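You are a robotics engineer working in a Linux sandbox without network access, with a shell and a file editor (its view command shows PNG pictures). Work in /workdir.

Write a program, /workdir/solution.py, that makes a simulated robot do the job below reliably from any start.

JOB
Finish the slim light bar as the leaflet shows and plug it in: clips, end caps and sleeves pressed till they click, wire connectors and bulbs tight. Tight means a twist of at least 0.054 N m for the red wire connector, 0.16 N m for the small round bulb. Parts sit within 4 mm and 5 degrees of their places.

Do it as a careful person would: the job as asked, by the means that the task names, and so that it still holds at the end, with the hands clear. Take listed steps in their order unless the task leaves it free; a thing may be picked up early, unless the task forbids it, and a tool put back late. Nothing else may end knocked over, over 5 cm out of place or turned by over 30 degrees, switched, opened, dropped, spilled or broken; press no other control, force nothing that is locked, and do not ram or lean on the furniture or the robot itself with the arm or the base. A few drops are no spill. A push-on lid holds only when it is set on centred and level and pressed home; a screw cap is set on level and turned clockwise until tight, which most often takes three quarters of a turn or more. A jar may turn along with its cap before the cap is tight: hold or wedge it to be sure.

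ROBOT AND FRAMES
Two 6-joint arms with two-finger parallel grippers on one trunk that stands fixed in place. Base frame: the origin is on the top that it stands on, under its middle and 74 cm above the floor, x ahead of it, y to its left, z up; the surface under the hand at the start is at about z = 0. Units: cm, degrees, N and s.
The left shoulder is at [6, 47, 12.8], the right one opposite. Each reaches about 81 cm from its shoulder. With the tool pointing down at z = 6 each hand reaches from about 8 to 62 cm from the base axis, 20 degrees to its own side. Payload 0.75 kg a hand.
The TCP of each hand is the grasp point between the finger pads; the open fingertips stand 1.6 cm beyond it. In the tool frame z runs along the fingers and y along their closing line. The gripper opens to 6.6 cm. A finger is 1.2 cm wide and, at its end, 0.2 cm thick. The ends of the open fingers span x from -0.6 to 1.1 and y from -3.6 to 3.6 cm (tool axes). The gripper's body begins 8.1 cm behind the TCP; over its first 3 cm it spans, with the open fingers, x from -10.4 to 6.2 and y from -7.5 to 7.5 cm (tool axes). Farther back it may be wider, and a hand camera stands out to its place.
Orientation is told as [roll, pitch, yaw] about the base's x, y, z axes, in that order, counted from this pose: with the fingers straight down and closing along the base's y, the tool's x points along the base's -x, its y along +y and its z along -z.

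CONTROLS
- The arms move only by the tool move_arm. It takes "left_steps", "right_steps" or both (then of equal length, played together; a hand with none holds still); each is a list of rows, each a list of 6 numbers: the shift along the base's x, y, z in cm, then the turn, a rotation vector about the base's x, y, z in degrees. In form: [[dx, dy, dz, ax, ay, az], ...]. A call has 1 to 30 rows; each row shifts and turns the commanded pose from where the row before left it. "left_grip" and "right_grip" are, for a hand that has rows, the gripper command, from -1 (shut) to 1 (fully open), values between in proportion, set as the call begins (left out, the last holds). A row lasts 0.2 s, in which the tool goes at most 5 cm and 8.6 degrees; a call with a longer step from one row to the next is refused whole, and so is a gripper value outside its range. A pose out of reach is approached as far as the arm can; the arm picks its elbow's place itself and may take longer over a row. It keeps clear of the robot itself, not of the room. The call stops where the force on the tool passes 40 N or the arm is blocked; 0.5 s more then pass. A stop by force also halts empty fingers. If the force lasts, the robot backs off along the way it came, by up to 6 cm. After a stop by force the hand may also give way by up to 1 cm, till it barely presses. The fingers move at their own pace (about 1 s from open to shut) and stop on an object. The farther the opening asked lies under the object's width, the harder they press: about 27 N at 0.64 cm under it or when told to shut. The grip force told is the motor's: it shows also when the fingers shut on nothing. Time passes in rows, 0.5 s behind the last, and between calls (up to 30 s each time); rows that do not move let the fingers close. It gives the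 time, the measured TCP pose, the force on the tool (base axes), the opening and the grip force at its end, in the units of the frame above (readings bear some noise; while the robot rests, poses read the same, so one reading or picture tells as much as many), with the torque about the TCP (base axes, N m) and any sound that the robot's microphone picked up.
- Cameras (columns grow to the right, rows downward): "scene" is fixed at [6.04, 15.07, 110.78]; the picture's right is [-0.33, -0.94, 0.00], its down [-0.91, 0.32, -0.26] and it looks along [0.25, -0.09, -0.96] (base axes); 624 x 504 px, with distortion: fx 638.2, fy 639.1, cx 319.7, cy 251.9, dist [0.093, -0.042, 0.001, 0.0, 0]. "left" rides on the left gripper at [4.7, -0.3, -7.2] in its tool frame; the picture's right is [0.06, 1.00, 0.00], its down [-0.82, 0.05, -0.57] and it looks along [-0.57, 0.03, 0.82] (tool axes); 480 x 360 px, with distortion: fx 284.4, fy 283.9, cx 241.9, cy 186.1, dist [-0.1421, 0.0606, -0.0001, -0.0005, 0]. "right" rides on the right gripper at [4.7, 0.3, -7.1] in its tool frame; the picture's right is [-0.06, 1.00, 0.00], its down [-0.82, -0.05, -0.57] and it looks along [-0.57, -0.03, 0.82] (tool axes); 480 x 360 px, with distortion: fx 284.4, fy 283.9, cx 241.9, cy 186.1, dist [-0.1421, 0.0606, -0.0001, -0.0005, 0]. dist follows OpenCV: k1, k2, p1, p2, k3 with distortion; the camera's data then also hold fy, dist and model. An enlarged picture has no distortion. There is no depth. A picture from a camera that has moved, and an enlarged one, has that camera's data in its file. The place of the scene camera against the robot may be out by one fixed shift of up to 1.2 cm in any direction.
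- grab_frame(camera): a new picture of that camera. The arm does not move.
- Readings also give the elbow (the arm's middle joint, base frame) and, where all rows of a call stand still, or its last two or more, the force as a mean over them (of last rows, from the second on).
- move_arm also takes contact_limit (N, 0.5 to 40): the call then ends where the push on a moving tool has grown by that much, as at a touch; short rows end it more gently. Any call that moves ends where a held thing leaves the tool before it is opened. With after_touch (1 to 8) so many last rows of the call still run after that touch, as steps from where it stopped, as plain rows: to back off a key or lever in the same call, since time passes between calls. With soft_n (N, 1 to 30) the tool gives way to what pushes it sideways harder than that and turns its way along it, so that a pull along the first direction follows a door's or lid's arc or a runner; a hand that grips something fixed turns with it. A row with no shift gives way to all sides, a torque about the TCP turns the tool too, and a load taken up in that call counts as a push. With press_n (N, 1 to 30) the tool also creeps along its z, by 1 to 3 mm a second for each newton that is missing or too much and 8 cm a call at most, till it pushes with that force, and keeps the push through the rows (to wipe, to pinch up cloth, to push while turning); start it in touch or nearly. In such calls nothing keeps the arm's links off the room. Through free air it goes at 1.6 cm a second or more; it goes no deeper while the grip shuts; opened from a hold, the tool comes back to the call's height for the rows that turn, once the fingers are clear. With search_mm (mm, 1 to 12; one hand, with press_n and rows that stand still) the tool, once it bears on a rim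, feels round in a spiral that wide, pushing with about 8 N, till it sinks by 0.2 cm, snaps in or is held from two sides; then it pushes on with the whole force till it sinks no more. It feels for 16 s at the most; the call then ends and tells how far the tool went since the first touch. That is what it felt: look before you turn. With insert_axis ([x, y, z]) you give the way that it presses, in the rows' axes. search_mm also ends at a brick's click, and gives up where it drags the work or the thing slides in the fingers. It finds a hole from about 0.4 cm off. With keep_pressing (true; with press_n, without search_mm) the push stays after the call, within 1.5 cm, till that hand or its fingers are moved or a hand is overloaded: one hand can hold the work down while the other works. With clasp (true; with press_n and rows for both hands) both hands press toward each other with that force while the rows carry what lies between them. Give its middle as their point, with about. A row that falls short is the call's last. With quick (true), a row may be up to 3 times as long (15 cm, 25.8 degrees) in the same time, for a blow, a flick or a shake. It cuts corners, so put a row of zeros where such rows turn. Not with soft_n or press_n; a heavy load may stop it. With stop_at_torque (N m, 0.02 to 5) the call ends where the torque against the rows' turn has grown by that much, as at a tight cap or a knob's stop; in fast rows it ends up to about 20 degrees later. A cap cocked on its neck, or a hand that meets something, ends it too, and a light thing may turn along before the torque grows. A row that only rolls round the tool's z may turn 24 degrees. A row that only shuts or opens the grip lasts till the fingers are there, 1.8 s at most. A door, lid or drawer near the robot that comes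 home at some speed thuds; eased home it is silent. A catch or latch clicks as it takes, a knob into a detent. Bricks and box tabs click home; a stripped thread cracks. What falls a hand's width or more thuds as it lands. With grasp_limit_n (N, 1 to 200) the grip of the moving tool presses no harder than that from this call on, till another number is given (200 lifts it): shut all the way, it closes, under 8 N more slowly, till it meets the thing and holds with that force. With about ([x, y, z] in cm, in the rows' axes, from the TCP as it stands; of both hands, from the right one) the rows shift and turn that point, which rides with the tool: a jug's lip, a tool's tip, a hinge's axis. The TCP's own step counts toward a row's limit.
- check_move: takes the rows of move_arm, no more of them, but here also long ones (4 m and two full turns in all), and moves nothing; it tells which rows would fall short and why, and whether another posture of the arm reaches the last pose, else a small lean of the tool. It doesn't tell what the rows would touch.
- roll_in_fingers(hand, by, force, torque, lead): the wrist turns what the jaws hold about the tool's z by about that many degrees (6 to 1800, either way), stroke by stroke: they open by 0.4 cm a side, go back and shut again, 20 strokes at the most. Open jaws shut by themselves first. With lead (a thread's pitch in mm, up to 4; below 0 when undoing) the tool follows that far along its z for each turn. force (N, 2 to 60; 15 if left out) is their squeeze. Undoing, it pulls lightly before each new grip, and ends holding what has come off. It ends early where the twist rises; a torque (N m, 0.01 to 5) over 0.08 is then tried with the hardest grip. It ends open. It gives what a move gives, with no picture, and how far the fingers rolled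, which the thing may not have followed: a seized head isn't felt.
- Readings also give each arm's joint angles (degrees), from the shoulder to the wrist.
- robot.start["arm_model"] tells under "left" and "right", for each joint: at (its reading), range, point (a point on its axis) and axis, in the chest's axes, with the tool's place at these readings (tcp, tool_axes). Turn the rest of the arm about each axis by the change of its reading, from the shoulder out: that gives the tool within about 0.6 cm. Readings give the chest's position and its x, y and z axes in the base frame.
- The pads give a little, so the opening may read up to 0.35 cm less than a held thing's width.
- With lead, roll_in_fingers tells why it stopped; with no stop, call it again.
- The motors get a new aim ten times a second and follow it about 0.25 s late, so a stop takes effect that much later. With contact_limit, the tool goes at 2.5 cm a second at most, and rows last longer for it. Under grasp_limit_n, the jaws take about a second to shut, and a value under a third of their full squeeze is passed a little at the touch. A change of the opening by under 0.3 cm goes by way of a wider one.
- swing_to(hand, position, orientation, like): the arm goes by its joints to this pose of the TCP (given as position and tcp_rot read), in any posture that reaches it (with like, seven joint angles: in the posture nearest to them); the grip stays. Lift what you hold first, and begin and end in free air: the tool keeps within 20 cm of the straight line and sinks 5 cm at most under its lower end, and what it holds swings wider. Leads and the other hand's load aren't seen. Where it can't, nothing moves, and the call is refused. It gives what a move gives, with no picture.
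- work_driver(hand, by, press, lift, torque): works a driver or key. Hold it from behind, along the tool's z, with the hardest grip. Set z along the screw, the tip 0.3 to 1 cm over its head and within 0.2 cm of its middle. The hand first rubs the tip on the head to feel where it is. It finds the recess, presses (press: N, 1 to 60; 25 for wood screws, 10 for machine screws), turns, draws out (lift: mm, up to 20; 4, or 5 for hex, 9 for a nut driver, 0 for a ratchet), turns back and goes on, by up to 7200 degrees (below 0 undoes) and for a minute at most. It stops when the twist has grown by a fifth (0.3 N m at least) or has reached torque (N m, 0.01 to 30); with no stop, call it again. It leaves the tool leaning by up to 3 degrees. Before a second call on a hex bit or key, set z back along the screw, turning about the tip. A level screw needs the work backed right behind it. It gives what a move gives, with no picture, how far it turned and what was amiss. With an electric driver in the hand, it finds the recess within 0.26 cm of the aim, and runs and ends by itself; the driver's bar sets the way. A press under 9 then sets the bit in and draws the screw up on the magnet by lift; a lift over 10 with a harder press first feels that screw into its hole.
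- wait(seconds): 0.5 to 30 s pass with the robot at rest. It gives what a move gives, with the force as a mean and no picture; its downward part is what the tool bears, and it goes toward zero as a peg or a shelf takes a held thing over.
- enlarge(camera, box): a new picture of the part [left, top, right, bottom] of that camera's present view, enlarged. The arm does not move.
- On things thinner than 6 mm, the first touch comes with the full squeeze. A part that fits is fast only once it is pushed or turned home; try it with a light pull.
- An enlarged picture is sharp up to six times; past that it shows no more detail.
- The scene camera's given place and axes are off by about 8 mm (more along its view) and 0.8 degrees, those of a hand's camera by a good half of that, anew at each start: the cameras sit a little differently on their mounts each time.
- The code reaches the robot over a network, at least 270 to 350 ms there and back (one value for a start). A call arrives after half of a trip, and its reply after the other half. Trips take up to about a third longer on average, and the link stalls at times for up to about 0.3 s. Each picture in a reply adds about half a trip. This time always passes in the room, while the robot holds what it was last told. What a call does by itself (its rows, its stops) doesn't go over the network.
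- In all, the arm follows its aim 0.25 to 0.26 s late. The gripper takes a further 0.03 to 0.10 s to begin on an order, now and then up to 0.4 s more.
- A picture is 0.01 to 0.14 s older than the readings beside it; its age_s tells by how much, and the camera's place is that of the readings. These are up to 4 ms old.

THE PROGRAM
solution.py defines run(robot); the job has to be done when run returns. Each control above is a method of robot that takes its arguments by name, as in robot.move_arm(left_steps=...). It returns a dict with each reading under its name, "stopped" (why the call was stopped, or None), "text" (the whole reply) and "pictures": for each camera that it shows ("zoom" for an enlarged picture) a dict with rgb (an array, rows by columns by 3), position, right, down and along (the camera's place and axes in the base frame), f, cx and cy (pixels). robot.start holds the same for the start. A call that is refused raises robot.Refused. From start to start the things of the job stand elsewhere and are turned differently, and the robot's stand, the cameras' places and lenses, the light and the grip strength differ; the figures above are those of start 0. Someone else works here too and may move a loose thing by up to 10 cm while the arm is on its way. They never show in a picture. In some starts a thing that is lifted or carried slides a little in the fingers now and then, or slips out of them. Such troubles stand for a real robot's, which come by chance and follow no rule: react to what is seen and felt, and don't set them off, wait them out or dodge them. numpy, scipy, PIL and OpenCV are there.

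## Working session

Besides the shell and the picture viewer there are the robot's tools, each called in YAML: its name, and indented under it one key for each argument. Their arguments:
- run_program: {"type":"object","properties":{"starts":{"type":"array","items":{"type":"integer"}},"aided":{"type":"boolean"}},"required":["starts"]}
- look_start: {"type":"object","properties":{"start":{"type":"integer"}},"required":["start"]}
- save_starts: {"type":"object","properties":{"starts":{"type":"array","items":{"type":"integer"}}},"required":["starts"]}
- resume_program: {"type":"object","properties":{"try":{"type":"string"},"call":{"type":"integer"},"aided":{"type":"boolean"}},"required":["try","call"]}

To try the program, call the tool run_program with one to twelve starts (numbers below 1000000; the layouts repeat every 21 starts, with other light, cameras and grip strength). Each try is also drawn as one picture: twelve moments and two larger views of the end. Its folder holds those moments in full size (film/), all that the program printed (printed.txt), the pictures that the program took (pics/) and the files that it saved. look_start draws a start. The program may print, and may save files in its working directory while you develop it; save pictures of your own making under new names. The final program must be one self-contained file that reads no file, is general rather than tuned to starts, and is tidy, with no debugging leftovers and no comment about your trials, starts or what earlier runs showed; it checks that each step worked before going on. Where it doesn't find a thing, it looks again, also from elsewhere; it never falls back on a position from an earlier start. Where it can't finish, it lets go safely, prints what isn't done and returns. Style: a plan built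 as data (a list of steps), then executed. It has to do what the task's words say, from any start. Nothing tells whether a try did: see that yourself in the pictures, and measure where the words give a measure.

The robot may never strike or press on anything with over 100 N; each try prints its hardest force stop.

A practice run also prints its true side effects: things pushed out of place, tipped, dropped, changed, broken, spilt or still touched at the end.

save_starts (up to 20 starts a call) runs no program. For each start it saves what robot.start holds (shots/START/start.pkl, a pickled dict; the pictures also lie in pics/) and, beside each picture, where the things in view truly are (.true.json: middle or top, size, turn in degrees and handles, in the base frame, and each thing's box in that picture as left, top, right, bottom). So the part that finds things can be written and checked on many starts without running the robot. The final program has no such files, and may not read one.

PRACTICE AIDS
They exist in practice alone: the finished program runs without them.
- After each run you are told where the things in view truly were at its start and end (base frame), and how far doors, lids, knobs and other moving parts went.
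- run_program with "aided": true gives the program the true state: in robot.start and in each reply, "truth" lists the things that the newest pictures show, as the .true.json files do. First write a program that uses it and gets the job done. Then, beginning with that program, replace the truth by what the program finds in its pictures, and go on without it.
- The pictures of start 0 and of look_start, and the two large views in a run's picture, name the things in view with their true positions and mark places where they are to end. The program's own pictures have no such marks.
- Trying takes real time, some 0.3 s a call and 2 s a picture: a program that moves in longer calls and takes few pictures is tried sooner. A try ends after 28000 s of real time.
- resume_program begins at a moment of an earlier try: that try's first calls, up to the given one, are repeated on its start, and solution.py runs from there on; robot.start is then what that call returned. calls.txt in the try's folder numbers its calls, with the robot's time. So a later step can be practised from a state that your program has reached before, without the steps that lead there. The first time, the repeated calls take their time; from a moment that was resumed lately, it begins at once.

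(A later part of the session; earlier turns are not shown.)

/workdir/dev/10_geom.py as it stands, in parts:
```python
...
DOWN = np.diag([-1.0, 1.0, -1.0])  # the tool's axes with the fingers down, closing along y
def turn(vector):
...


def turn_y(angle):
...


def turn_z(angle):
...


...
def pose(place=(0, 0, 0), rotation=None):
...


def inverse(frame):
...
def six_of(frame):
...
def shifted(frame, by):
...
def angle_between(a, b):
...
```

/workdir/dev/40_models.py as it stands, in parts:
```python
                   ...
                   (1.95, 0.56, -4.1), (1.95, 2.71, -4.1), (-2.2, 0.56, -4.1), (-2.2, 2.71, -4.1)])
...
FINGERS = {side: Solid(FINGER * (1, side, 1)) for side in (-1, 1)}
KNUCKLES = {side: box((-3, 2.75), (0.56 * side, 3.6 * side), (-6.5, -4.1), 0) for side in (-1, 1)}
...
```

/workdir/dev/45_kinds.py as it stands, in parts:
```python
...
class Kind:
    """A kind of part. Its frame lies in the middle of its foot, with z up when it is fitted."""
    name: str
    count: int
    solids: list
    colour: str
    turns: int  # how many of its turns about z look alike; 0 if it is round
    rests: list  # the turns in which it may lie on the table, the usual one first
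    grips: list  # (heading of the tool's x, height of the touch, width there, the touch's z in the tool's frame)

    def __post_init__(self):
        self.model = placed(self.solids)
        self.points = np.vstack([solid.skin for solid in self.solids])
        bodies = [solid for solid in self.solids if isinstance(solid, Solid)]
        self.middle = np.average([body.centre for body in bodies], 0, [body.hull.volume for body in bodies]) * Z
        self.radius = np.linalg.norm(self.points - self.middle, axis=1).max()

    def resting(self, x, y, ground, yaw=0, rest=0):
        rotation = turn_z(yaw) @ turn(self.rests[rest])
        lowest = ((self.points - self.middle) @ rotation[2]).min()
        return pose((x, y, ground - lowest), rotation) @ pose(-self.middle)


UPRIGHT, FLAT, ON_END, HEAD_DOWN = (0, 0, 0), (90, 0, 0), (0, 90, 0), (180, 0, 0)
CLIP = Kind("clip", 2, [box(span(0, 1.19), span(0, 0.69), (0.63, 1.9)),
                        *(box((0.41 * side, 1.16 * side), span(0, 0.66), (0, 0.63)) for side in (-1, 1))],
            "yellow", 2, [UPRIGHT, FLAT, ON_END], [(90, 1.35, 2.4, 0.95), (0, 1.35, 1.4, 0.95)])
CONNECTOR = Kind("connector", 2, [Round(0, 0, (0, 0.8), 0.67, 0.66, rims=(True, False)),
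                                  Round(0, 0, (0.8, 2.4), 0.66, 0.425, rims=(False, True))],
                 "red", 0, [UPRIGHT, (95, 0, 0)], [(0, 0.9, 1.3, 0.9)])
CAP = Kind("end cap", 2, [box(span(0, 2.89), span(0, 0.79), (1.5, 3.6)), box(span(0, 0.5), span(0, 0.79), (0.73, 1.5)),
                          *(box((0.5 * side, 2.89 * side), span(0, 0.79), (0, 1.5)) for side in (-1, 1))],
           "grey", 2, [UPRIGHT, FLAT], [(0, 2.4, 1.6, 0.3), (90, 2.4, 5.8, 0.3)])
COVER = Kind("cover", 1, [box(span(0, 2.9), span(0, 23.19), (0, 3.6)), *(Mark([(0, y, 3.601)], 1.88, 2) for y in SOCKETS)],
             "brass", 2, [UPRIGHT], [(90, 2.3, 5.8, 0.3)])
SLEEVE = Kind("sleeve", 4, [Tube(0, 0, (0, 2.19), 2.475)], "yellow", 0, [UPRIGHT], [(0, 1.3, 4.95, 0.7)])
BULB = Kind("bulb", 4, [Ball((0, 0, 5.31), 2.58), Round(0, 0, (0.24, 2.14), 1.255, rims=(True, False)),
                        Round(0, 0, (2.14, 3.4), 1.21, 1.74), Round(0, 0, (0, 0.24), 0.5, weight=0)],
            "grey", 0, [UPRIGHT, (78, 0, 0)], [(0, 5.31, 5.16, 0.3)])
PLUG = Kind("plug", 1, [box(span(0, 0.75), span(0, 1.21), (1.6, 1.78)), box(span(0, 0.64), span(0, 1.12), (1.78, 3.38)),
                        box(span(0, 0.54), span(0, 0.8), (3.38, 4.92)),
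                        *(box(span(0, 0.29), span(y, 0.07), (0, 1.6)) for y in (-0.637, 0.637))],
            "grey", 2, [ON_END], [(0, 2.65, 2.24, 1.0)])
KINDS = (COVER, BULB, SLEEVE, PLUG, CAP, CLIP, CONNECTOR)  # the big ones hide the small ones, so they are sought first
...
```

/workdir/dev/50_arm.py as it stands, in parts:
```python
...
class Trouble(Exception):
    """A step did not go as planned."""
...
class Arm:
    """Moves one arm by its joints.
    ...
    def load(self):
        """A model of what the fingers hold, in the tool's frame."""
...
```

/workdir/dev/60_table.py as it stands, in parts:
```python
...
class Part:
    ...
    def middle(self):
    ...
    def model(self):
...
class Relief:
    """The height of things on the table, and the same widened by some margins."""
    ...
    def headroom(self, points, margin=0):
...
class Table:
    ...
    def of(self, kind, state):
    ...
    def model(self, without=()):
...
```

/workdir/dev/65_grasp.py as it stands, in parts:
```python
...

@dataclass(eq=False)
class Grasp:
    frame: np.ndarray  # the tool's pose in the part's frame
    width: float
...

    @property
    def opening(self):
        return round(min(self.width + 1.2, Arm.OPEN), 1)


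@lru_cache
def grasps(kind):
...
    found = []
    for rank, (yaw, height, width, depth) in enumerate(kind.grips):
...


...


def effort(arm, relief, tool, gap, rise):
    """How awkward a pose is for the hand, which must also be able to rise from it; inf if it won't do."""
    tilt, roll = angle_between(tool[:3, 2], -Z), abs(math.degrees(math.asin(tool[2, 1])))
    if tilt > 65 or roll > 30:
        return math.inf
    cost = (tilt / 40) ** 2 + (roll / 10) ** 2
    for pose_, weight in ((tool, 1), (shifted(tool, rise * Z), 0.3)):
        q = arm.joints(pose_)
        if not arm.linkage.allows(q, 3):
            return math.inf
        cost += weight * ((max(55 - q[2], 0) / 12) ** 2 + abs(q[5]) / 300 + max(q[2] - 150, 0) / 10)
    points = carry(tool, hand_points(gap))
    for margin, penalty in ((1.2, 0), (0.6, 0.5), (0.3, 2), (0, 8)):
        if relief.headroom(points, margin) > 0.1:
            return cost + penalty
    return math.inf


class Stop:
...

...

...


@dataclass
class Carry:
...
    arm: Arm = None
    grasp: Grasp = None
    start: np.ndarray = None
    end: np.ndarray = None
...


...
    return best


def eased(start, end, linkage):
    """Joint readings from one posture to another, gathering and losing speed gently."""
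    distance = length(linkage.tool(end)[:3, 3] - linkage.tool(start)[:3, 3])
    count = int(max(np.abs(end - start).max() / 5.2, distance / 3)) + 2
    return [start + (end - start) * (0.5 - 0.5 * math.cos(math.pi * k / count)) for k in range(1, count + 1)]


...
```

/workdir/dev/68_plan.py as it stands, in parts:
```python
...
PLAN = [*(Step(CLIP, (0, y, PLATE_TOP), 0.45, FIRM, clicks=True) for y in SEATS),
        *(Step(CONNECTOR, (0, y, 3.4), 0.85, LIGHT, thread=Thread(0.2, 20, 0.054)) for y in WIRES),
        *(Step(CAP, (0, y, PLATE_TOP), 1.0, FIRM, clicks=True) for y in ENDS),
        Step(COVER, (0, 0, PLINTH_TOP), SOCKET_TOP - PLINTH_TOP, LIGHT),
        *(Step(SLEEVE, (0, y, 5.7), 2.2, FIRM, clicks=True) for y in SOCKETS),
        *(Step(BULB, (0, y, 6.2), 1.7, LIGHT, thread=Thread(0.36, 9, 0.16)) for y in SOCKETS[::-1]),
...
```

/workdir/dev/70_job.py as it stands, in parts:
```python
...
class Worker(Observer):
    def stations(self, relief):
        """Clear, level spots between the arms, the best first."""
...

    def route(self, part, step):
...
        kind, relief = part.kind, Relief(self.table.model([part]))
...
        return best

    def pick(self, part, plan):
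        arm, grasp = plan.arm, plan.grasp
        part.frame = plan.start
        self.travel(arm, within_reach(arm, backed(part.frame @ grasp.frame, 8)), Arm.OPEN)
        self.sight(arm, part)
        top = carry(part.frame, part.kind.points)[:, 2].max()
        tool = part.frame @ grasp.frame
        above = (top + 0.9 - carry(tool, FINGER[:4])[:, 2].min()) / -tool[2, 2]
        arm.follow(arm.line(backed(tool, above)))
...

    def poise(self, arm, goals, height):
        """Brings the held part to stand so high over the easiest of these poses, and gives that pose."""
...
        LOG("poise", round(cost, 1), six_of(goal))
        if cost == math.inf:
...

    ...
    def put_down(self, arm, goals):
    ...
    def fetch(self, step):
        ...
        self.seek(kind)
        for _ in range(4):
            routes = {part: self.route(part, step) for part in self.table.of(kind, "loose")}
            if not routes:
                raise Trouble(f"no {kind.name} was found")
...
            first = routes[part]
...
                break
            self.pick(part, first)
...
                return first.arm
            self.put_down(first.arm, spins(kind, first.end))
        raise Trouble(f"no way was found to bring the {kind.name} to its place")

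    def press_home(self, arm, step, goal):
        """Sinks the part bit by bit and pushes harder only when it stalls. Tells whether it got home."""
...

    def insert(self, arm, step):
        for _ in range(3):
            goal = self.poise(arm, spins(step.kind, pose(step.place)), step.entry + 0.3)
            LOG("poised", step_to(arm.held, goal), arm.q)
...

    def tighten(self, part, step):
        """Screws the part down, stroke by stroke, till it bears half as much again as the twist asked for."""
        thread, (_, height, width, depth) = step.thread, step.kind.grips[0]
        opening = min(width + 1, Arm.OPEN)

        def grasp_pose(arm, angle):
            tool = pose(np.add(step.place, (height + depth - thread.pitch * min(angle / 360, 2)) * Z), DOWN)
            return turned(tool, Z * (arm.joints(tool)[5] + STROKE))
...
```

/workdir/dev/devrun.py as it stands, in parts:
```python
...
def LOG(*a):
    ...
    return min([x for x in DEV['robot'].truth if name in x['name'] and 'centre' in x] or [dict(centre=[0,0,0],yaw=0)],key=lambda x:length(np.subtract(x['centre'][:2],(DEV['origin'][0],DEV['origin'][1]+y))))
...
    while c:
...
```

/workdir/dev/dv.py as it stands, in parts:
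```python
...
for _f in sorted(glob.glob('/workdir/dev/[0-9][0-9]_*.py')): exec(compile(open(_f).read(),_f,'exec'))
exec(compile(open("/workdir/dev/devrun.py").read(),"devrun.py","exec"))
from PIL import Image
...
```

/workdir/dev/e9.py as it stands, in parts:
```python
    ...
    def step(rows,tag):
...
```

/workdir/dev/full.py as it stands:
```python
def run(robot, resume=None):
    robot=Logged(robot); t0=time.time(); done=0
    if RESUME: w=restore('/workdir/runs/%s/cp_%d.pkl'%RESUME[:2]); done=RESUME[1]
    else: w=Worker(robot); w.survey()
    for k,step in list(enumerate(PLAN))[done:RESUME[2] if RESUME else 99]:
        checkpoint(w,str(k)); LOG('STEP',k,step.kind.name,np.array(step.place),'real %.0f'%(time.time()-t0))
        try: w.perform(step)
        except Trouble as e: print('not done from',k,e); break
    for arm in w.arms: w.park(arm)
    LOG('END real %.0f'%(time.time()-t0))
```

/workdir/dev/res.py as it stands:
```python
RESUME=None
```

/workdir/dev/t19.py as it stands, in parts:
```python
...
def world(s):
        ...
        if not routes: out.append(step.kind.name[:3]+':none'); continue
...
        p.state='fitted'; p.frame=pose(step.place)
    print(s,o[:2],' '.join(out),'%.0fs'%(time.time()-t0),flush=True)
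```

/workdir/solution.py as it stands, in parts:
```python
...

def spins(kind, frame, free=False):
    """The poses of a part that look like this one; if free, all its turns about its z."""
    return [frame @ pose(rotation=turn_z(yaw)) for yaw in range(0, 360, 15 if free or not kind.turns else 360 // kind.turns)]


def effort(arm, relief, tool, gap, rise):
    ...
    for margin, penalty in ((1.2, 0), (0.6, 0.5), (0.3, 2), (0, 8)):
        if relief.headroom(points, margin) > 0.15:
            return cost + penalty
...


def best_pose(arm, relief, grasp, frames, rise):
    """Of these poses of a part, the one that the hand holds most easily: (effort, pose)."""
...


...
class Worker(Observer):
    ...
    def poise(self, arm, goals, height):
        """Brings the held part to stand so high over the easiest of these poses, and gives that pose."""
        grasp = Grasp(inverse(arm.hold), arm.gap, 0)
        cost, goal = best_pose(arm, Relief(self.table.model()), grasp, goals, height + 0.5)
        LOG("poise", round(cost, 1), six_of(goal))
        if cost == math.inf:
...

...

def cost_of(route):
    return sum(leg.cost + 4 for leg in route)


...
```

View /workdir/pics/a.png

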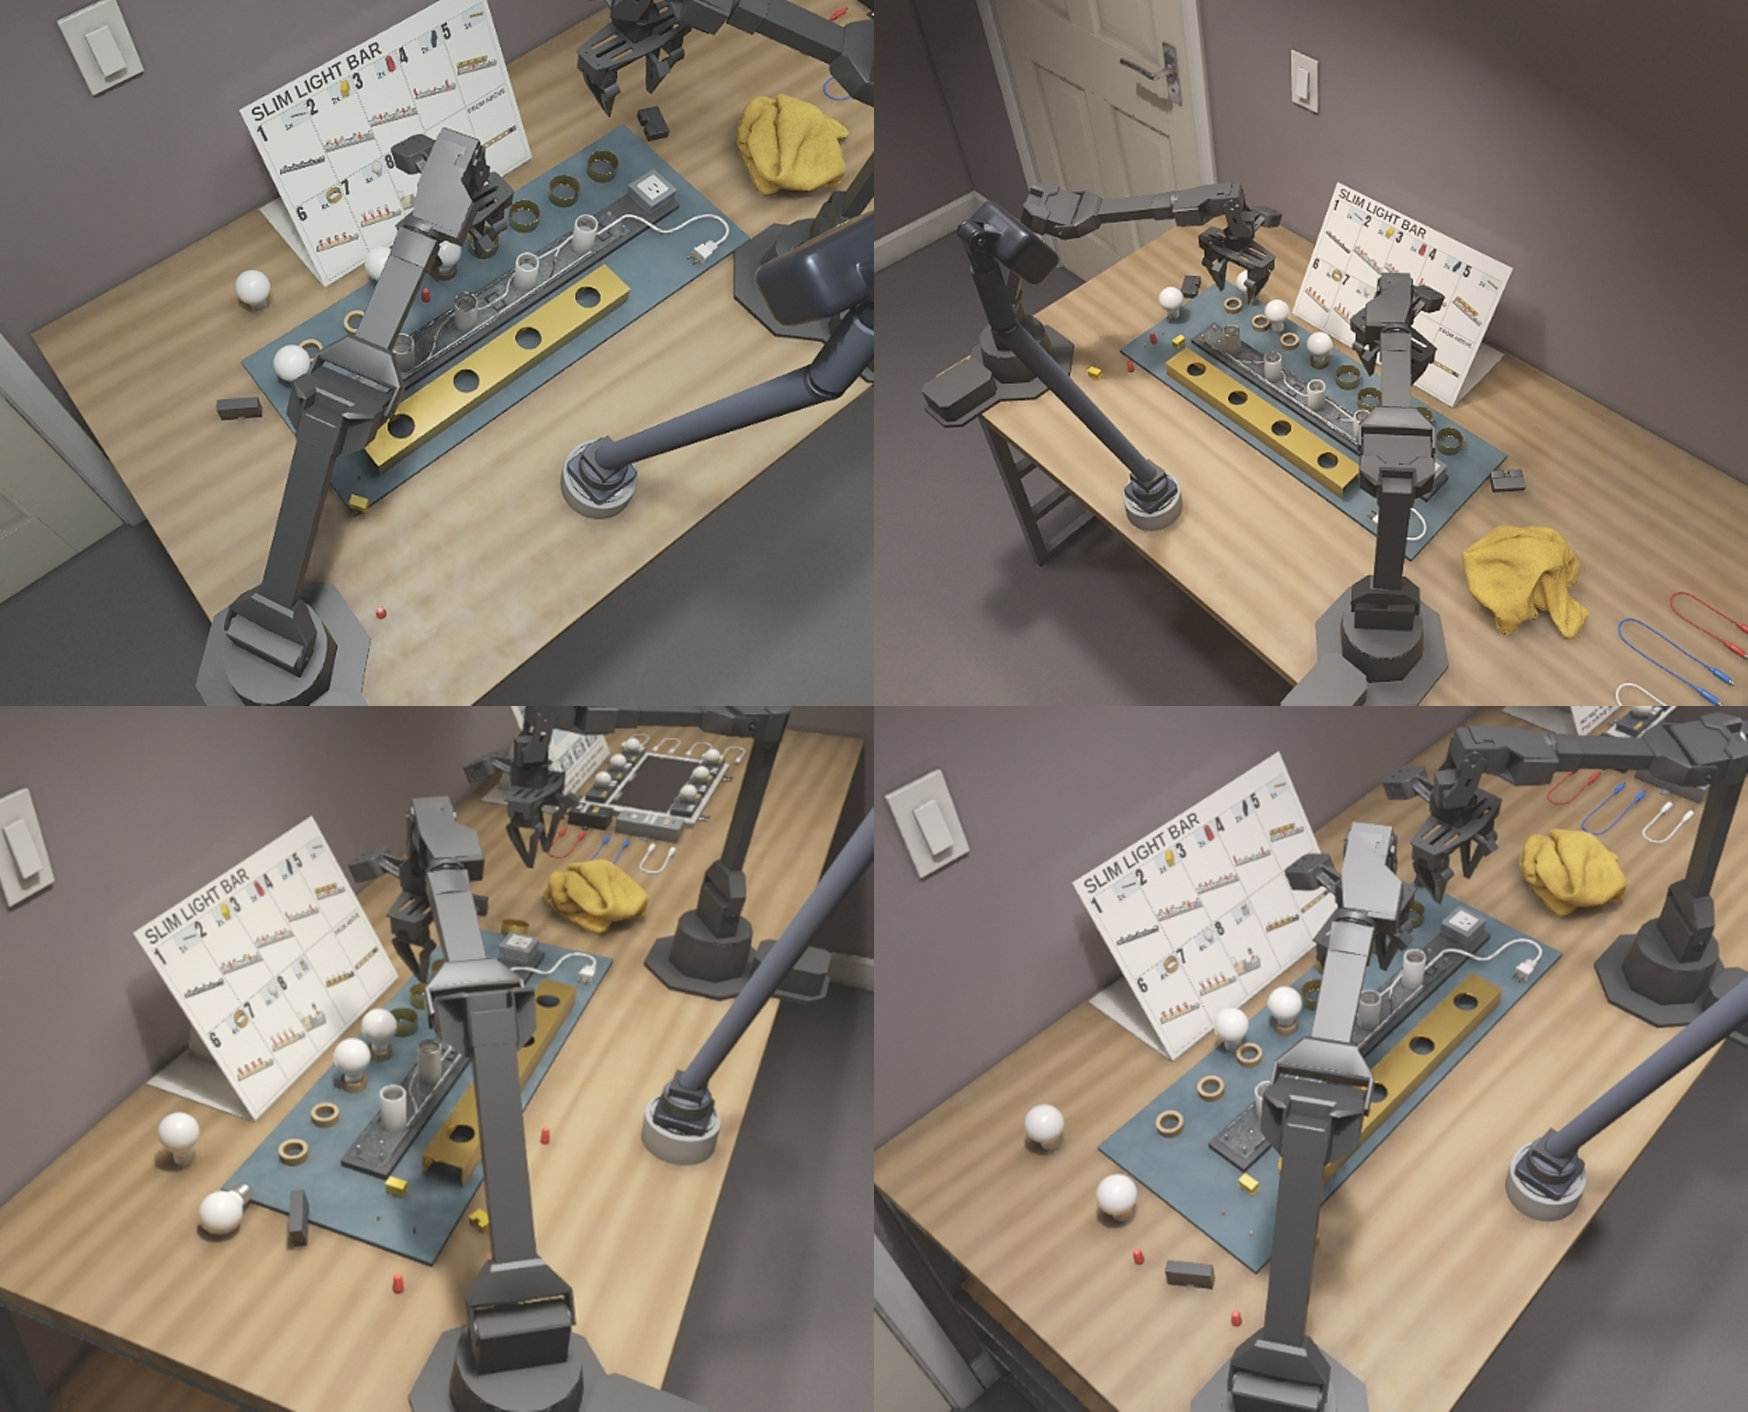

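```bash
cd /workdir/dev; python3 - <<'EOF'
s=open('65_grasp.py').read()
a=s.index("@dataclass\nclass Grasp"); b=s.index("def spins(")
s=s[:a]+'''@dataclass(eq=False)
class Grasp:
    frame: np.ndarray  # the tool's pose in the part's frame
    width: float
    cost: float = 0

    @property
    def opening(self):
        return round(min(self.width + 1.2, Arm.OPEN), 1)


@lru_cache
def grasps(kind):
    """All ways to hold a part, the best first: leaning about the closing line, and less deep near the table."""
    found = []
    for rank, (yaw, height, width, depth) in enumerate(kind.grips):
        for lean, back in product(range(-75, 76, 5), np.linspace(0, 1.35 - depth, 4)):
            frame = pose((0, 0, height), turn_z(yaw) @ turn_y(lean) @ DOWN) @ pose((-PAD_X, 0, -depth - back))
            found.append(Grasp(frame, width, 0.5 * rank + abs(lean) / 8 + 3 * back))
    return sorted(found, key=lambda grasp: grasp.cost)


'''+s[b:]
s=s.replace('''def spins(kind, frame, free=False):
    """The poses of a part that look like this one; if free, all its turns about its z."""
    return [frame @ pose(rotation=turn_z(yaw)) for yaw in range(0, 360, 15 if free or not kind.turns else 360 // kind.turns)]''','''def spins(kind, frame):
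    """The poses of a part that look like this one."""
    return [frame @ pose(rotation=turn_z(yaw)) for yaw in range(0, 360, 360 // (kind.turns or 24))]''')
a=s.index("def best_pose("); b=s.index("def eased(")
s=s[:a]+'''class Stop:
    """Poses that will all do for a part, with room for the hand to rise from them."""

    def __init__(self, relief, frames, rise=3):
        self.relief, self.frames, self.rise = relief, frames, rise
        self.known = {}

    def easiest(self, arm, grasp):
        """The pose that the hand holds most easily: (effort, pose)."""
        if (arm, grasp) not in self.known:
            efforts = [effort(arm, self.relief, frame @ grasp.frame, grasp.opening, self.rise) for frame in self.frames]
            self.known[arm, grasp] = min(efforts), self.frames[np.argmin(efforts)]
        return self.known[arm, grasp]


@dataclass
class Carry:
    """One arm takes a part from one pose to another, and the carry after it takes it on from there."""
    cost: float  # of the whole way on
    arm: Arm = None
    grasp: Grasp = None
    start: np.ndarray = None
    end: np.ndarray = None
    after: "Carry" = None


def best_carry(arms, kind, start, onward, limit=60):
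    """The cheapest way from a stop by one of the others, each given with the carry that leads on from it."""
    best = Carry(limit)
    for grasp, arm, (stop, after) in product(grasps(kind), arms, onward):
        cost = grasp.cost + (after.cost + 4 if after else 0)
        if cost < best.cost:
            taking, first = start.easiest(arm, grasp)
            if cost + taking < best.cost:
                giving, last = stop.easiest(arm, grasp)
                if cost + taking + giving < best.cost:
                    best = Carry(cost + taking + giving, arm, grasp, first, last, after)
    return best


'''+s[b:]
s=s.replace("relief.headroom(points, margin) > 0.15","relief.headroom(points, margin) > 0.1")
open('65_grasp.py','w').write(s)

s=open('40_models.py').read()
s=s.replace("FINGERS = {side","PAD_X = 0.3  # the pads' middle lies so far toward the camera\nFINGERS = {side")
open('40_models.py','w').write(s)

s=open('70_job.py').read()
a=s.index("    def route(self"); b=s.index("    def pick(self")
s=s[:a]+'''    def route(self, part, step):
        """The first carry toward a part's place. Where that pays, the part is put down on the way: turned, or stood up."""
        kind, relief = part.kind, Relief(self.table.model([part]))
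        start = Stop(relief, spins(kind, part.frame))
        onward = [(Stop(relief, spins(kind, pose(step.place)), step.entry + 1), None)]
        best = best_carry(self.arms, kind, start, onward)
        spots = self.stations(relief)[:1] if kind not in (COVER, PLUG) else []
        upright = [kind.resting(*spot, yaw) for spot in spots for yaw in range(0, 180, 30 if kind.turns else 180)]
        flat = shifted(kind.resting(0, 0, 0, *kind.lie(part.frame)), part.middle * (1, 1, 0))
        spots.append(flat[:3, 3] * (1, 1, 0) + self.table.floors.height(part.middle) * Z)
        as_it_lies = [kind.resting(*spot, yaw, kind.lie(part.frame)[1]) for spot in spots for yaw in range(0, 360, 30)]
        for frames, enough in ((upright, 8), (as_it_lies, 25)):
            if best.cost > enough:
                stops = [Stop(relief, spins(kind, frame)) for frame in frames]
                carries = [best_carry(self.arms, kind, stop, onward, best.cost) for stop in stops]
                onward += [(stop, after) for stop, after in zip(stops, carries) if after.arm]
                best = best_carry(self.arms, kind, start, onward)
        return best

'''+s[b:]
s=s.replace('''        flat = shifted(kind.resting(0, 0, 0, *kind.lie(part.frame)), part.middle * (1, 1, 0))
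        spots.append(flat[:3, 3] * (1, 1, 0) + self.table.floors.height(part.middle) * Z)
        as_it_lies = [kind.resting(*spot, yaw, kind.lie(part.frame)[1]) for spot in spots for yaw in range(0, 360, 30)]
''','''        spots = spots or [(*part.middle[:2], self.table.floors.height(part.middle))] * (kind is PLUG)
        rest = np.argmax([abs(turn(rest)[2] @ part.frame[2, :3]) for rest in kind.rests])
        as_it_lies = [kind.resting(*spot, yaw, rest) for spot in spots for yaw in range(0, 360, 30)]
''')
s=s.replace('''        grasp = Grasp(inverse(arm.hold), arm.gap, 0)
        cost, goal = best_pose(arm, Relief(self.table.model()), grasp, goals, height + 0.5)
''','''        cost, goal = Stop(Relief(self.table.model()), goals, height + 0.5).easiest(arm, Grasp(inverse(arm.hold), arm.gap))
''')
a=s.index("        for _ in range(3):\n            routes"); b=s.index("    def press_home")
s=s[:a]+'''        for _ in range(4):
            routes = {part: self.route(part, step) for part in self.table.of(kind, "loose")}
            if not routes:
                raise Trouble(f"no {kind.name} was found")
            part = min(routes, key=lambda part: routes[part].cost)
            first = routes[part]
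            LOG("route", kind.name, part.middle, ROUTE(first))
            if not first.arm:
                break
            self.pick(part, first)
            if not first.after:
                return first.arm
            self.put_down(first.arm, spins(kind, first.end))
        raise Trouble(f"no way was found to bring the {kind.name} to its place")

'''+s[b:]
s=s[:s.index("\n\ndef cost_of")]
open('70_job.py','w').write(s)
s=open('devrun.py').read()
s+='''def ROUTE(c):
    if not c.arm: return 'INF'
    out=[]; tot=c.cost
    while c:
        g=c.grasp.frame; out.append('%s%d%s'%(c.arm.side[0].upper(),angle_between(g[:3,2],-Z)+.5,'' if abs(g[2,0])<.01 else 'u' if g[2,0]>0 else 'd')); c=c.after
    return '%s(%.0f)'%('+'.join(out),tot)
'''
open('devrun.py','w').write(s)
s=open('t19.py').read()
a=s.index("        p=min(routes"); b=s.index("        p.state=")
s=s[:a]+"        p=min(routes,key=lambda p:routes[p].cost); out.append(step.kind.name[:3]+':'+ROUTE(routes[p]))\n"+s[b:]
open('t19.py','w').write(s)
EOF
(python3 t19.py 0 1 2 3 4 5 6 7 8 9 > a.log & python3 t19.py 10 11 12 13 14 15 16 17 18 19 > b.log; wait); cat a.log b.log
```

```text
0 [35.8 -1.5] cli:L5u(2) cli:L0+R0(6) con:L0(0) con:R20d(4) end:L0(1) end:none cov:R0(1) sle:R0+L0(5) sle:R15d(2) sle:R0(0) sle:R5d(1) bul:L0+R0(4) bul:L25d(4) bul:L0(0) bul:L0(0) plu:R30u(9) 32s
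1 [30.8 -6.5] cli:L10d(3) cli:L0+R0(5) con:L15u(3) con:R10u(13) end:L0(1) end:R30u(11) cov:R0(2) sle:R20d(4) sle:R0(0) sle:R0(0) sle:R0(1) bul:R0(0) bul:R25d(4) bul:L0(1) bul:L0(0) plu:INF 32s
2 [35.8 -6.5] cli:L15d(4) cli:L0+R0(5) con:L0(0) con:L0+R0(5) end:L0(1) end:R0(1) cov:R0(1) sle:R30d(5) sle:R0(0) sle:R0(0) sle:R0(1) bul:R10d(2) bul:L35d(6) bul:L10d(1) bul:L0(0) plu:R30u(8) 34s
3 [35.8  8.5] cli:L0(1) cli:L0+R0(5) con:L0(0) con:L5d(2) end:L0(0) end:none cov:L0(1) sle:L10d(2) sle:L25d(7) sle:R10d(2) sle:R0(0) bul:L25d(5) bul:L0(0) bul:L0(0) bul:L0(0) plu:R30u(9) 30s
4 [35.8 -1.5] cli:L5d(2) cli:L0+R0(5) con:L0(0) con:none end:L0(0) end:R0(1) cov:R0(1) sle:R0+L0(5) sle:R15d(2) sle:R0(0) sle:R0(0) bul:L0+R0(4) bul:L25d(4) bul:L0(0) bul:L30u(6) plu:R30u(9) 34s
5 [35.8 -1.5] cli:L5d(2) cli:L0+R0(6) con:L0(0) con:none end:L0(0) end:R0(1) cov:R0(1) sle:R0+L0(5) sle:R15d(2) sle:R0(0) sle:R0(1) bul:R20d(3) bul:L25d(4) bul:L0(0) bul:L40u(9) plu:R30u(9) 33s
6 [35.8 -1.5] cli:L5d(2) cli:L0+R0(5) con:L0(0) con:L5u+R0(6) end:L65d(18) end:none cov:R0(1) sle:R40d(8) sle:R15d(2) sle:R0(0) sle:none bul:R20d(3) bul:L25d(4) bul:L0(0) bul:L0(0) plu:R30u(9) 18s
7 [35.8  8.5] cli:L0(2) cli:L20u+R0(12) con:L0(0) con:L10u(2) end:L0(1) end:R0(3) cov:L0(1) sle:L15d(3) sle:L30d(7) sle:R10d(2) sle:R0(0) bul:L25d(5) bul:L0(0) bul:L0(0) bul:L0(1) plu:R30u(9) 18s
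8 [35.8 -1.5] cli:L5d(2) cli:L0+R0(6) con:L0(0) con:L0+R0(5) end:L0(1) end:R0(2) cov:R0(1) sle:R0+L0(5) sle:R15d(2) sle:R0(0) sle:R5d(1) bul:R20d(3) bul:L25d(4) bul:L0(0) bul:L0(0) plu:R30u(9) 22s
9 [35.8 -1.5] cli:L5d(2) cli:L5u+R0(6) con:L0(0) con:L0+R0(4) end:L65u+L35u(38) end:INF cov:R0(1) sle:R0+L0(5) sle:R15d(2) sle:R0(0) sle:R0(1) bul:R20d(3) bul:L25d(4) bul:L0(0) bul:L0(0) plu:R30u(9) 27s
10 [35.8  3.5] cli:L0(1) cli:none con:L0(0) con:L20d(4) end:L0(1) end:R0(0) cov:L0(1) sle:R0+L0(5) sle:R25d(4) sle:R0(0) sle:R15d(3) bul:R30d(5) bul:L10d(2) bul:L0(0) bul:L0(0) plu:R30u(9) 33s
11 [35.8  8.5] cli:L0(1) cli:L0+R0(6) con:L0(1) con:L5u(3) end:L0(0) end:R0(1) cov:L0(1) sle:L5u(4) sle:L25d(7) sle:R10d(2) sle:R0(0) bul:L25d(5) bul:L0(0) bul:L0(0) bul:L0(0) plu:R30u(9) 32s
12 [35.8  8.5] cli:L0(1) cli:L0+R0(6) con:L0(0) con:L10u(2) end:L0(0) end:R0(1) cov:L0(1) sle:L15d(3) sle:L25d(7) sle:R10d(2) sle:R0(0) bul:L25d(5) bul:L0(0) bul:L0(0) bul:L5d(1) plu:R30u(9) 31s
13 [35.8 -1.5] cli:L5d(2) cli:L0+R0(5) con:L0(1) con:L0+R0(7) end:L5u(2) end:R0(1) cov:R0(2) sle:R0+L0(5) sle:R15d(2) sle:R0(0) sle:R0(0) bul:L0+R0(4) bul:L25d(4) bul:L0(0) bul:L0(0) plu:R30u(9) 35s
14 [35.8  3.5] cli:L0(1) cli:none con:L0(0) con:L20d(7) end:L0(1) end:R10u(2) cov:L0(1) sle:R0+L0(5) sle:R25d(4) sle:R0(0) sle:R0(0) bul:L40d(7) bul:L10d(2) bul:L0(0) bul:L0(0) plu:R30u(9) 33s
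15 [35.8  3.5] cli:L0(1) cli:L0+R0(5) con:L0(0) con:L20d(5) end:L0(0) end:none cov:L0(2) sle:L15u(4) sle:R25d(4) sle:R0(0) sle:R0(2) bul:L40d(7) bul:L10d(2) bul:L0(0) bul:L10u(2) plu:R30u(9) 32s
16 [35.8 -1.5] cli:L5d(2) cli:L75d+R35u(27) con:L0(0) con:L0+R0(4) end:L0(0) end:R0(1) cov:R0(1) sle:R0+L0(5) sle:R15d(2) sle:R0(1) sle:R0(2) bul:R20d(3) bul:L25d(4) bul:L0(0) bul:L25u(6) plu:R30u(9) 21s
17 [35.8 -6.5] cli:L15d(4) cli:L0+R0(5) con:L0(0) con:L0+R0(12) end:L0(1) end:R0(1) cov:R0(1) sle:R25d(5) sle:R0(1) sle:R0(0) sle:R0(1) bul:R10d(2) bul:L35d(6) bul:L10d(1) bul:L10d(2) plu:R30u(8) 18s
18 [35.8 -1.5] cli:L5d(2) cli:L0+R0(6) con:L0(0) con:L10d+R0(8) end:L0(0) end:R5d(2) cov:R0(1) sle:R0+L0(5) sle:R15d(2) sle:R0(0) sle:R0(1) bul:R20d(3) bul:L25d(4) bul:L0(0) bul:L0(0) plu:R30u(9) 21s
19 [35.8 -1.5] cli:L5d(2) cli:L75d+R35u(26) con:L0(0) con:L10u+R0(6) end:L0(0) end:R0(1) cov:R0(1) sle:R0+L0(5) sle:R15d(2) sle:R0(0) sle:R0(1) bul:R20d(3) bul:L25d(4) bul:L0(0) bul:L5d(1) plu:R30u(9) 28s
```

```bash
cd /workdir/dev; sed -i 's/product(range(-75, 76, 5)/product(range(-120, 121, 5)/' 65_grasp.py; cat > t20.py <<'EOF'
exec(open('t19.py').read().split("if __name__")[0])
for s,kind,k in ((1,PLUG,15),(9,CAP,5),(6,CAP,4)):
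    w,o=world(s)
    for part in w.table.of(kind,'loose'):
        print(s,part.middle,part.frame[:3,2],ROUTE(w.route(part,PLAN[k])))
        relief=Relief(w.table.model([part])); st=Stop(relief,spins(kind,part.frame))
        E=sorted(((st.easiest(a,g)[0],a.side,six_of(g.frame),g.width) for g in grasps(kind) for a in w.arms),key=lambda e:e[0])
        for e in E[:2]: print('   ',e)
for s in (1,6,9):
    for t in json.load(open(glob.glob(f'../shots/{s}/pics/*scene.true.json')[0]))['things']:
        if 'cap' in t['name']: print(s,t)
EOF
python3 t20.py
```

```text
1 [-12.2  -31.4    1.67] [ 0. -1.  0.] R120u+R35u(41)
    (np.float64(0.2828435938586069), 'right', array([  0.89,   0.  ,   2.1 ,   0.  , -75.  ,   0.  ]), 2.24)
    (np.float64(0.28295406827167996), 'right', array([  1.  ,   0.  ,   2.07,   0.  , -75.  ,   0.  ]), 2.24)
9 [ 8.7  39.1   0.79] [ 0.57 -0.82  0.  ] L85d+R35u(37)
    (np.float64(8.175413171720304), 'left', array([ -0.  ,  -1.  ,   2.7 , -69.28,  69.28,  69.28]), 5.8)
    (np.float64(8.175413171720304), 'left', array([ -0.  ,  -1.35,   2.7 , -69.28,  69.28,  69.28]), 5.8)
9 [ 10.1  -43.3    0.79] [0.71 0.71 0.  ] R110d+R65d(47)
    (np.float64(8.536533800803829), 'right', array([ -0.  ,  -1.37,   2.22, -54.34,  54.34,  77.6 ]), 5.8)
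    (np.float64(8.721124124075317), 'right', array([ -0.  ,  -1.35,   2.1 , -50.54,  50.54,  79.33]), 5.8)
6 [-5.8  39.    0.79] [ 0.47 -0.88  0.  ] L65d(18)
    (np.float64(2.164274640038755), 'left', array([ -0.  ,  -0.97,   2.79, -72.95,  72.95,  66.84]), 5.8)
    (np.float64(2.1644117997865364), 'left', array([ -0.  ,  -1.32,   2.82, -72.95,  72.95,  66.84]), 5.8)
1 {'name': 'black end cap', 'centre': [39.2, 33.7, 1.8], 'size': [1.6, 5.8, 3.6], 'yaw': -32.0, 'tilt': 0, 'foot_top_z': [0.0, 3.6], 'box': [154, 283, 187, 301]}
1 {'name': 'black end cap', 'centre': [43.2, -50.5, 0.8], 'size': [1.6, 5.8, 3.6], 'yaw': -92.0, 'tilt': 90, 'foot_top_z': [0.0, 1.6], 'box': [454, 75, 478, 101]}
6 {'name': 'black end cap', 'centre': [30.0, 37.5, 0.8], 'size': [1.6, 5.8, 3.6], 'yaw': -62.0, 'tilt': 90, 'foot_top_z': [0.0, 1.6], 'box': [238, 381, 275, 409]}
9 {'name': 'black end cap', 'centre': [44.5, 37.6, 0.8], 'size': [1.6, 5.8, 3.6], 'yaw': -55.0, 'tilt': 90, 'foot_top_z': [0.0, 1.6], 'box': [219, 196, 233, 213]}
9 {'name': 'black end cap', 'centre': [45.9, -44.8, 1.2], 'size': [1.6, 5.8, 3.6], 'yaw': 45.0, 'tilt': 105, 'foot_top_z': [0.0, 2.5], 'box': [439, 335, 466, 352]}
```

```bash
cd /workdir/dev; python3 - <<'EOF'
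s=open('45_kinds.py').read()
s=s.replace("    grips: list  # (heading of the tool's x, height of the touch, width there, the touch's z in the tool's frame)","    grips: list  # (turn of the hand from closing along y, point of touch, width there, the touch's z in the tool's frame)")
s=s.replace("UPRIGHT, FLAT, ON_END, HEAD_DOWN = (0, 0, 0), (90, 0, 0), (0, 90, 0), (180, 0, 0)","UPRIGHT, FLAT, ON_END, ACROSS = (0, 0, 0), (90, 0, 0), (0, 90, 0), (0, 0, 90)")
s=s.replace("[(90, 1.35, 2.4, 0.95), (0, 1.35, 1.4, 0.95)]","[(ACROSS, 1.35 * Z, 2.4, 0.95), (UPRIGHT, 1.35 * Z, 1.4, 0.95)]")
s=s.replace("[(0, 0.9, 1.3, 0.9)]","[(UPRIGHT, 0.9 * Z, 1.3, 0.9)]")
s=s.replace("[(0, 2.4, 1.6, 0.3), (90, 2.4, 5.8, 0.3)]","\n           [(UPRIGHT, 2.4 * Z, 1.6, 0.3), (ACROSS, 2.4 * Z, 5.8, 0.3), (FLAT, (1.1, 0, 1.8), 3.6, 0.9)]").replace("[UPRIGHT, FLAT], \n","[UPRIGHT, FLAT],\n")
s=s.replace("[(90, 2.3, 5.8, 0.3)]","[(ACROSS, 2.3 * Z, 5.8, 0.3)]").replace("[(0, 1.3, 4.95, 0.7)]","[(UPRIGHT, 1.3 * Z, 4.95, 0.7)]")
s=s.replace("[(0, 5.31, 5.16, 0.3)]","[(UPRIGHT, 5.31 * Z, 5.16, 0.3)]").replace("[(0, 2.65, 2.24, 1.0)]","[(UPRIGHT, 2.65 * Z, 2.24, 1.0)]")
open('45_kinds.py','w').write(s)
s=open('65_grasp.py').read()
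s=s.replace("for rank, (yaw, height, width, depth) in","for rank, (way, touch, width, depth) in").replace("pose((0, 0, height), turn_z(yaw) @ turn_y(lean) @ DOWN)","pose(touch, turn(way) @ turn_y(lean) @ DOWN)")
open('65_grasp.py','w').write(s)
s=open('70_job.py').read()
s=s.replace("thread, (_, height, width, depth) =","thread, (_, touch, width, depth) =").replace("pose(np.add(step.place, (height + depth - thread.pitch * min(angle / 360, 2)) * Z), DOWN)","pose(step.place + touch + (depth - thread.pitch * min(angle / 360, 2)) * Z, DOWN)")
open('70_job.py','w').write(s)
EOF
python3 t20.py | head -12;  ./mk.sh [0-9]*.py devrun.py res.py full.py
```

```text
1 [-12.2  -31.4    1.67] [ 0. -1.  0.] R120u+R35u(41)
    (np.float64(0.2828435938586069), 'right', array([  0.89,   0.  ,   2.1 ,   0.  , -75.  ,   0.  ]), 2.24)
    (np.float64(0.28295406827167996), 'right', array([  1.  ,   0.  ,   2.07,   0.  , -75.  ,   0.  ]), 2.24)
9 [ 8.7  39.1   0.79] [ 0.57 -0.82  0.  ] L90+R35u(30)
    (np.float64(2.8889195431686137), 'left', array([  2.12,   0.93,   1.8 ,  80.93, -46.72, -46.72]), 3.6)
    (np.float64(2.88943092649286), 'left', array([  1.99,   0.86,   1.8 ,  80.93, -46.72, -46.72]), 3.6)
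9 [ 10.1  -43.3    0.79] [0.71 0.71 0.  ] R90+R35u(20)
    (np.float64(0.2010519521081174), 'right', array([   1.48,   -0.87,    1.8 ,    5.45, -124.72, -124.72]), 3.6)
    (np.float64(0.2010858466458006), 'right', array([   1.49,   -1.02,    1.8 ,    5.45, -124.72, -124.72]), 3.6)
6 [-5.8  39.    0.79] [ 0.47 -0.88  0.  ] L65d(18)
    (np.float64(2.164274640038755), 'left', array([ -0.  ,  -0.97,   2.79, -72.95,  72.95,  66.84]), 5.8)
    (np.float64(2.1644117997865364), 'left', array([ -0.  ,  -1.32,   2.82, -72.95,  72.95,  66.84]), 5.8)
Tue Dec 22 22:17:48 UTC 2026
```

run_program:
  starts: [0,2]
  aided: true

```text
start 0: the program ran to its end; ended at 2135 s after 1017 calls; force stops 1, the hardest at 42 N; side effects: none; picture: runs/033_start0/film.png
truly, at the start (base frame, cm): brass cover middle [22.2, 0.8, 2.2], turned 91.0 degrees; yellow cord clip middle [18.5, 34.2, 1.0], turned 158.0 degrees; red wire connector middle [15.9, 13.4, 1.2], turned -175.0 degrees; black end cap middle [42.7, 33.4, 2.7], turned 101.0 degrees; yellow cord clip middle [30.3, 26.0, 1.9], turned -90.0 degrees; red wire connector middle [29.8, 23.0, 2.1], turned 94.0 degrees; brass sleeve middle [48.2, -7.4, 2.0], turned -109.0 degrees; small round bulb middle [43.3, 40.5, 4.0], turned -109.0 degrees; brass sleeve middle [45.8, -15.2, 2.0], turned -90.0 degrees; small round bulb middle [48.0, 23.2, 4.9], turned -160.0 degrees; brass sleeve middle [45.8, -23.5, 2.0], turned -90.0 degrees; small round bulb middle [46.7, 14.3, 4.9], turned 106.0 degrees; brass sleeve middle [45.8, -31.8, 2.0], turned -90.0 degrees; small round bulb middle [49.2, 5.2, 4.9], turned -11.0 degrees; light bar plug middle [23.6, -32.9, 1.7], turned 180.0 degrees; light bar kit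 board middle [36.3, -3.5, 1.2], turned -90.0 degrees
truly, at the end (base frame, cm): brass cover middle [36.1, -1.1, 4.1], turned 90.0 degrees; black end cap middle [36.0, 22.9, 4.1], turned 90.0 degrees; black end cap middle [36.0, -25.4, 4.1], turned 90.0 degrees; brass sleeve middle [36.0, 4.5, 7.0], turned -95.0 degrees; small round bulb middle [43.3, 40.5, 4.0], turned -109.0 degrees; brass sleeve middle [36.0, -7.0, 7.0], turned -19.0 degrees; small round bulb middle [48.1, 23.3, 4.9], turned -160.0 degrees; brass sleeve middle [35.9, 16.0, 7.0], turned 168.0 degrees; small round bulb middle [46.8, 14.4, 4.9], turned 106.0 degrees; brass sleeve middle [18.5, 1.6, 1.1], turned -108.0 degrees; small round bulb middle [49.3, 5.3, 4.9], turned -11.0 degrees; light bar plug middle [23.7, -32.8, 1.7], turned 180.0 degrees; yellow t-shirt middle [30.0, -57.8, 3.5], its own corners (two of the hem, then the upper outer ends) [[27.4, -53.6, 0.1], [31.1, -57.6, 0.1], [27.3, -69.1, 0.1], [26.4, -60.8, 0.1]], the middle of its top edge [27.9, -61.0, 5.8], 16% lying open; light bar cord middle [29.4, -34.3, 1.6]; blue link lead middle [34.8, -80.0, 0.2]
not done from 9 the sleeve did not go home

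start 2: the program ran to its end; ended at 2446 s after 1117 calls; force stops 11, the hardest at 43 N; side effects: none; picture: runs/033_start2/film.png
truly, at the start (base frame, cm): brass cover middle [25.8, -6.5, 2.7], turned -90.0 degrees; yellow cord clip middle [24.8, 21.0, 1.9], turned -90.0 degrees; red wire connector middle [19.8, 21.9, 1.2], turned -58.0 degrees; black end cap middle [52.0, 28.1, 2.5], turned 124.0 degrees; yellow cord clip middle [30.3, 21.0, 1.9], turned -90.0 degrees; red wire connector middle [45.0, 26.3, 2.1], turned -136.0 degrees; black end cap middle [50.4, -47.7, 2.4], turned -138.0 degrees; brass sleeve middle [45.8, -11.9, 2.0], turned -90.0 degrees; small round bulb middle [52.2, 37.0, 4.0], turned -130.0 degrees; brass sleeve middle [48.3, -20.3, 2.0], turned -157.0 degrees; small round bulb middle [39.0, 35.0, 4.0], turned 20.0 degrees; brass sleeve middle [45.8, -28.5, 2.0], turned -90.0 degrees; small round bulb middle [47.7, 9.8, 4.9], turned -9.0 degrees; brass sleeve middle [45.8, -36.8, 2.0], turned -90.0 degrees; small round bulb middle [45.8, -4.3, 4.9], turned -90.0 degrees; light bar plug middle [23.6, -37.9, 1.7], turned 180.0 degrees
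truly, at the end (base frame, cm): brass cover middle [35.9, -6.3, 4.0], turned -90.0 degrees; black end cap middle [35.8, 17.9, 4.1], turned -90.0 degrees; black end cap middle [35.8, -30.5, 4.1], turned -90.0 degrees; brass sleeve middle [35.9, -0.5, 7.0], turned 126.0 degrees; small round bulb middle [52.2, 37.0, 4.0], turned -130.0 degrees; brass sleeve middle [39.3, 24.3, 2.0], turned -155.0 degrees; small round bulb middle [39.0, 35.0, 4.0], turned 20.0 degrees; brass sleeve middle [23.6, -0.9, 2.0], turned -85.0 degrees; small round bulb middle [47.7, 9.9, 4.9], turned -9.0 degrees; brass sleeve middle [13.6, -1.2, 2.5], turned -21.0 degrees; small round bulb middle [45.8, -4.2, 4.9], turned -90.0 degrees; light bar plug middle [23.6, -37.9, 1.7], turned 180.0 degrees; light bar cord middle [29.3, -39.4, 1.6]; yellow t-shirt middle [30.0, -62.8, 3.5], its own corners (two of the hem, then the upper outer ends) [[27.4, -58.6, 0.1], [31.1, -62.6, 0.1], [27.3, -74.1, 0.1], [26.4, -65.8, 0.1]], the middle of its top edge [27.9, -66.0, 5.8], 16% lying open; slim light bar middle [35.9, -10.7, 4.4], turned -90.0 degrees
not done from 8 the sleeve did not go home
```

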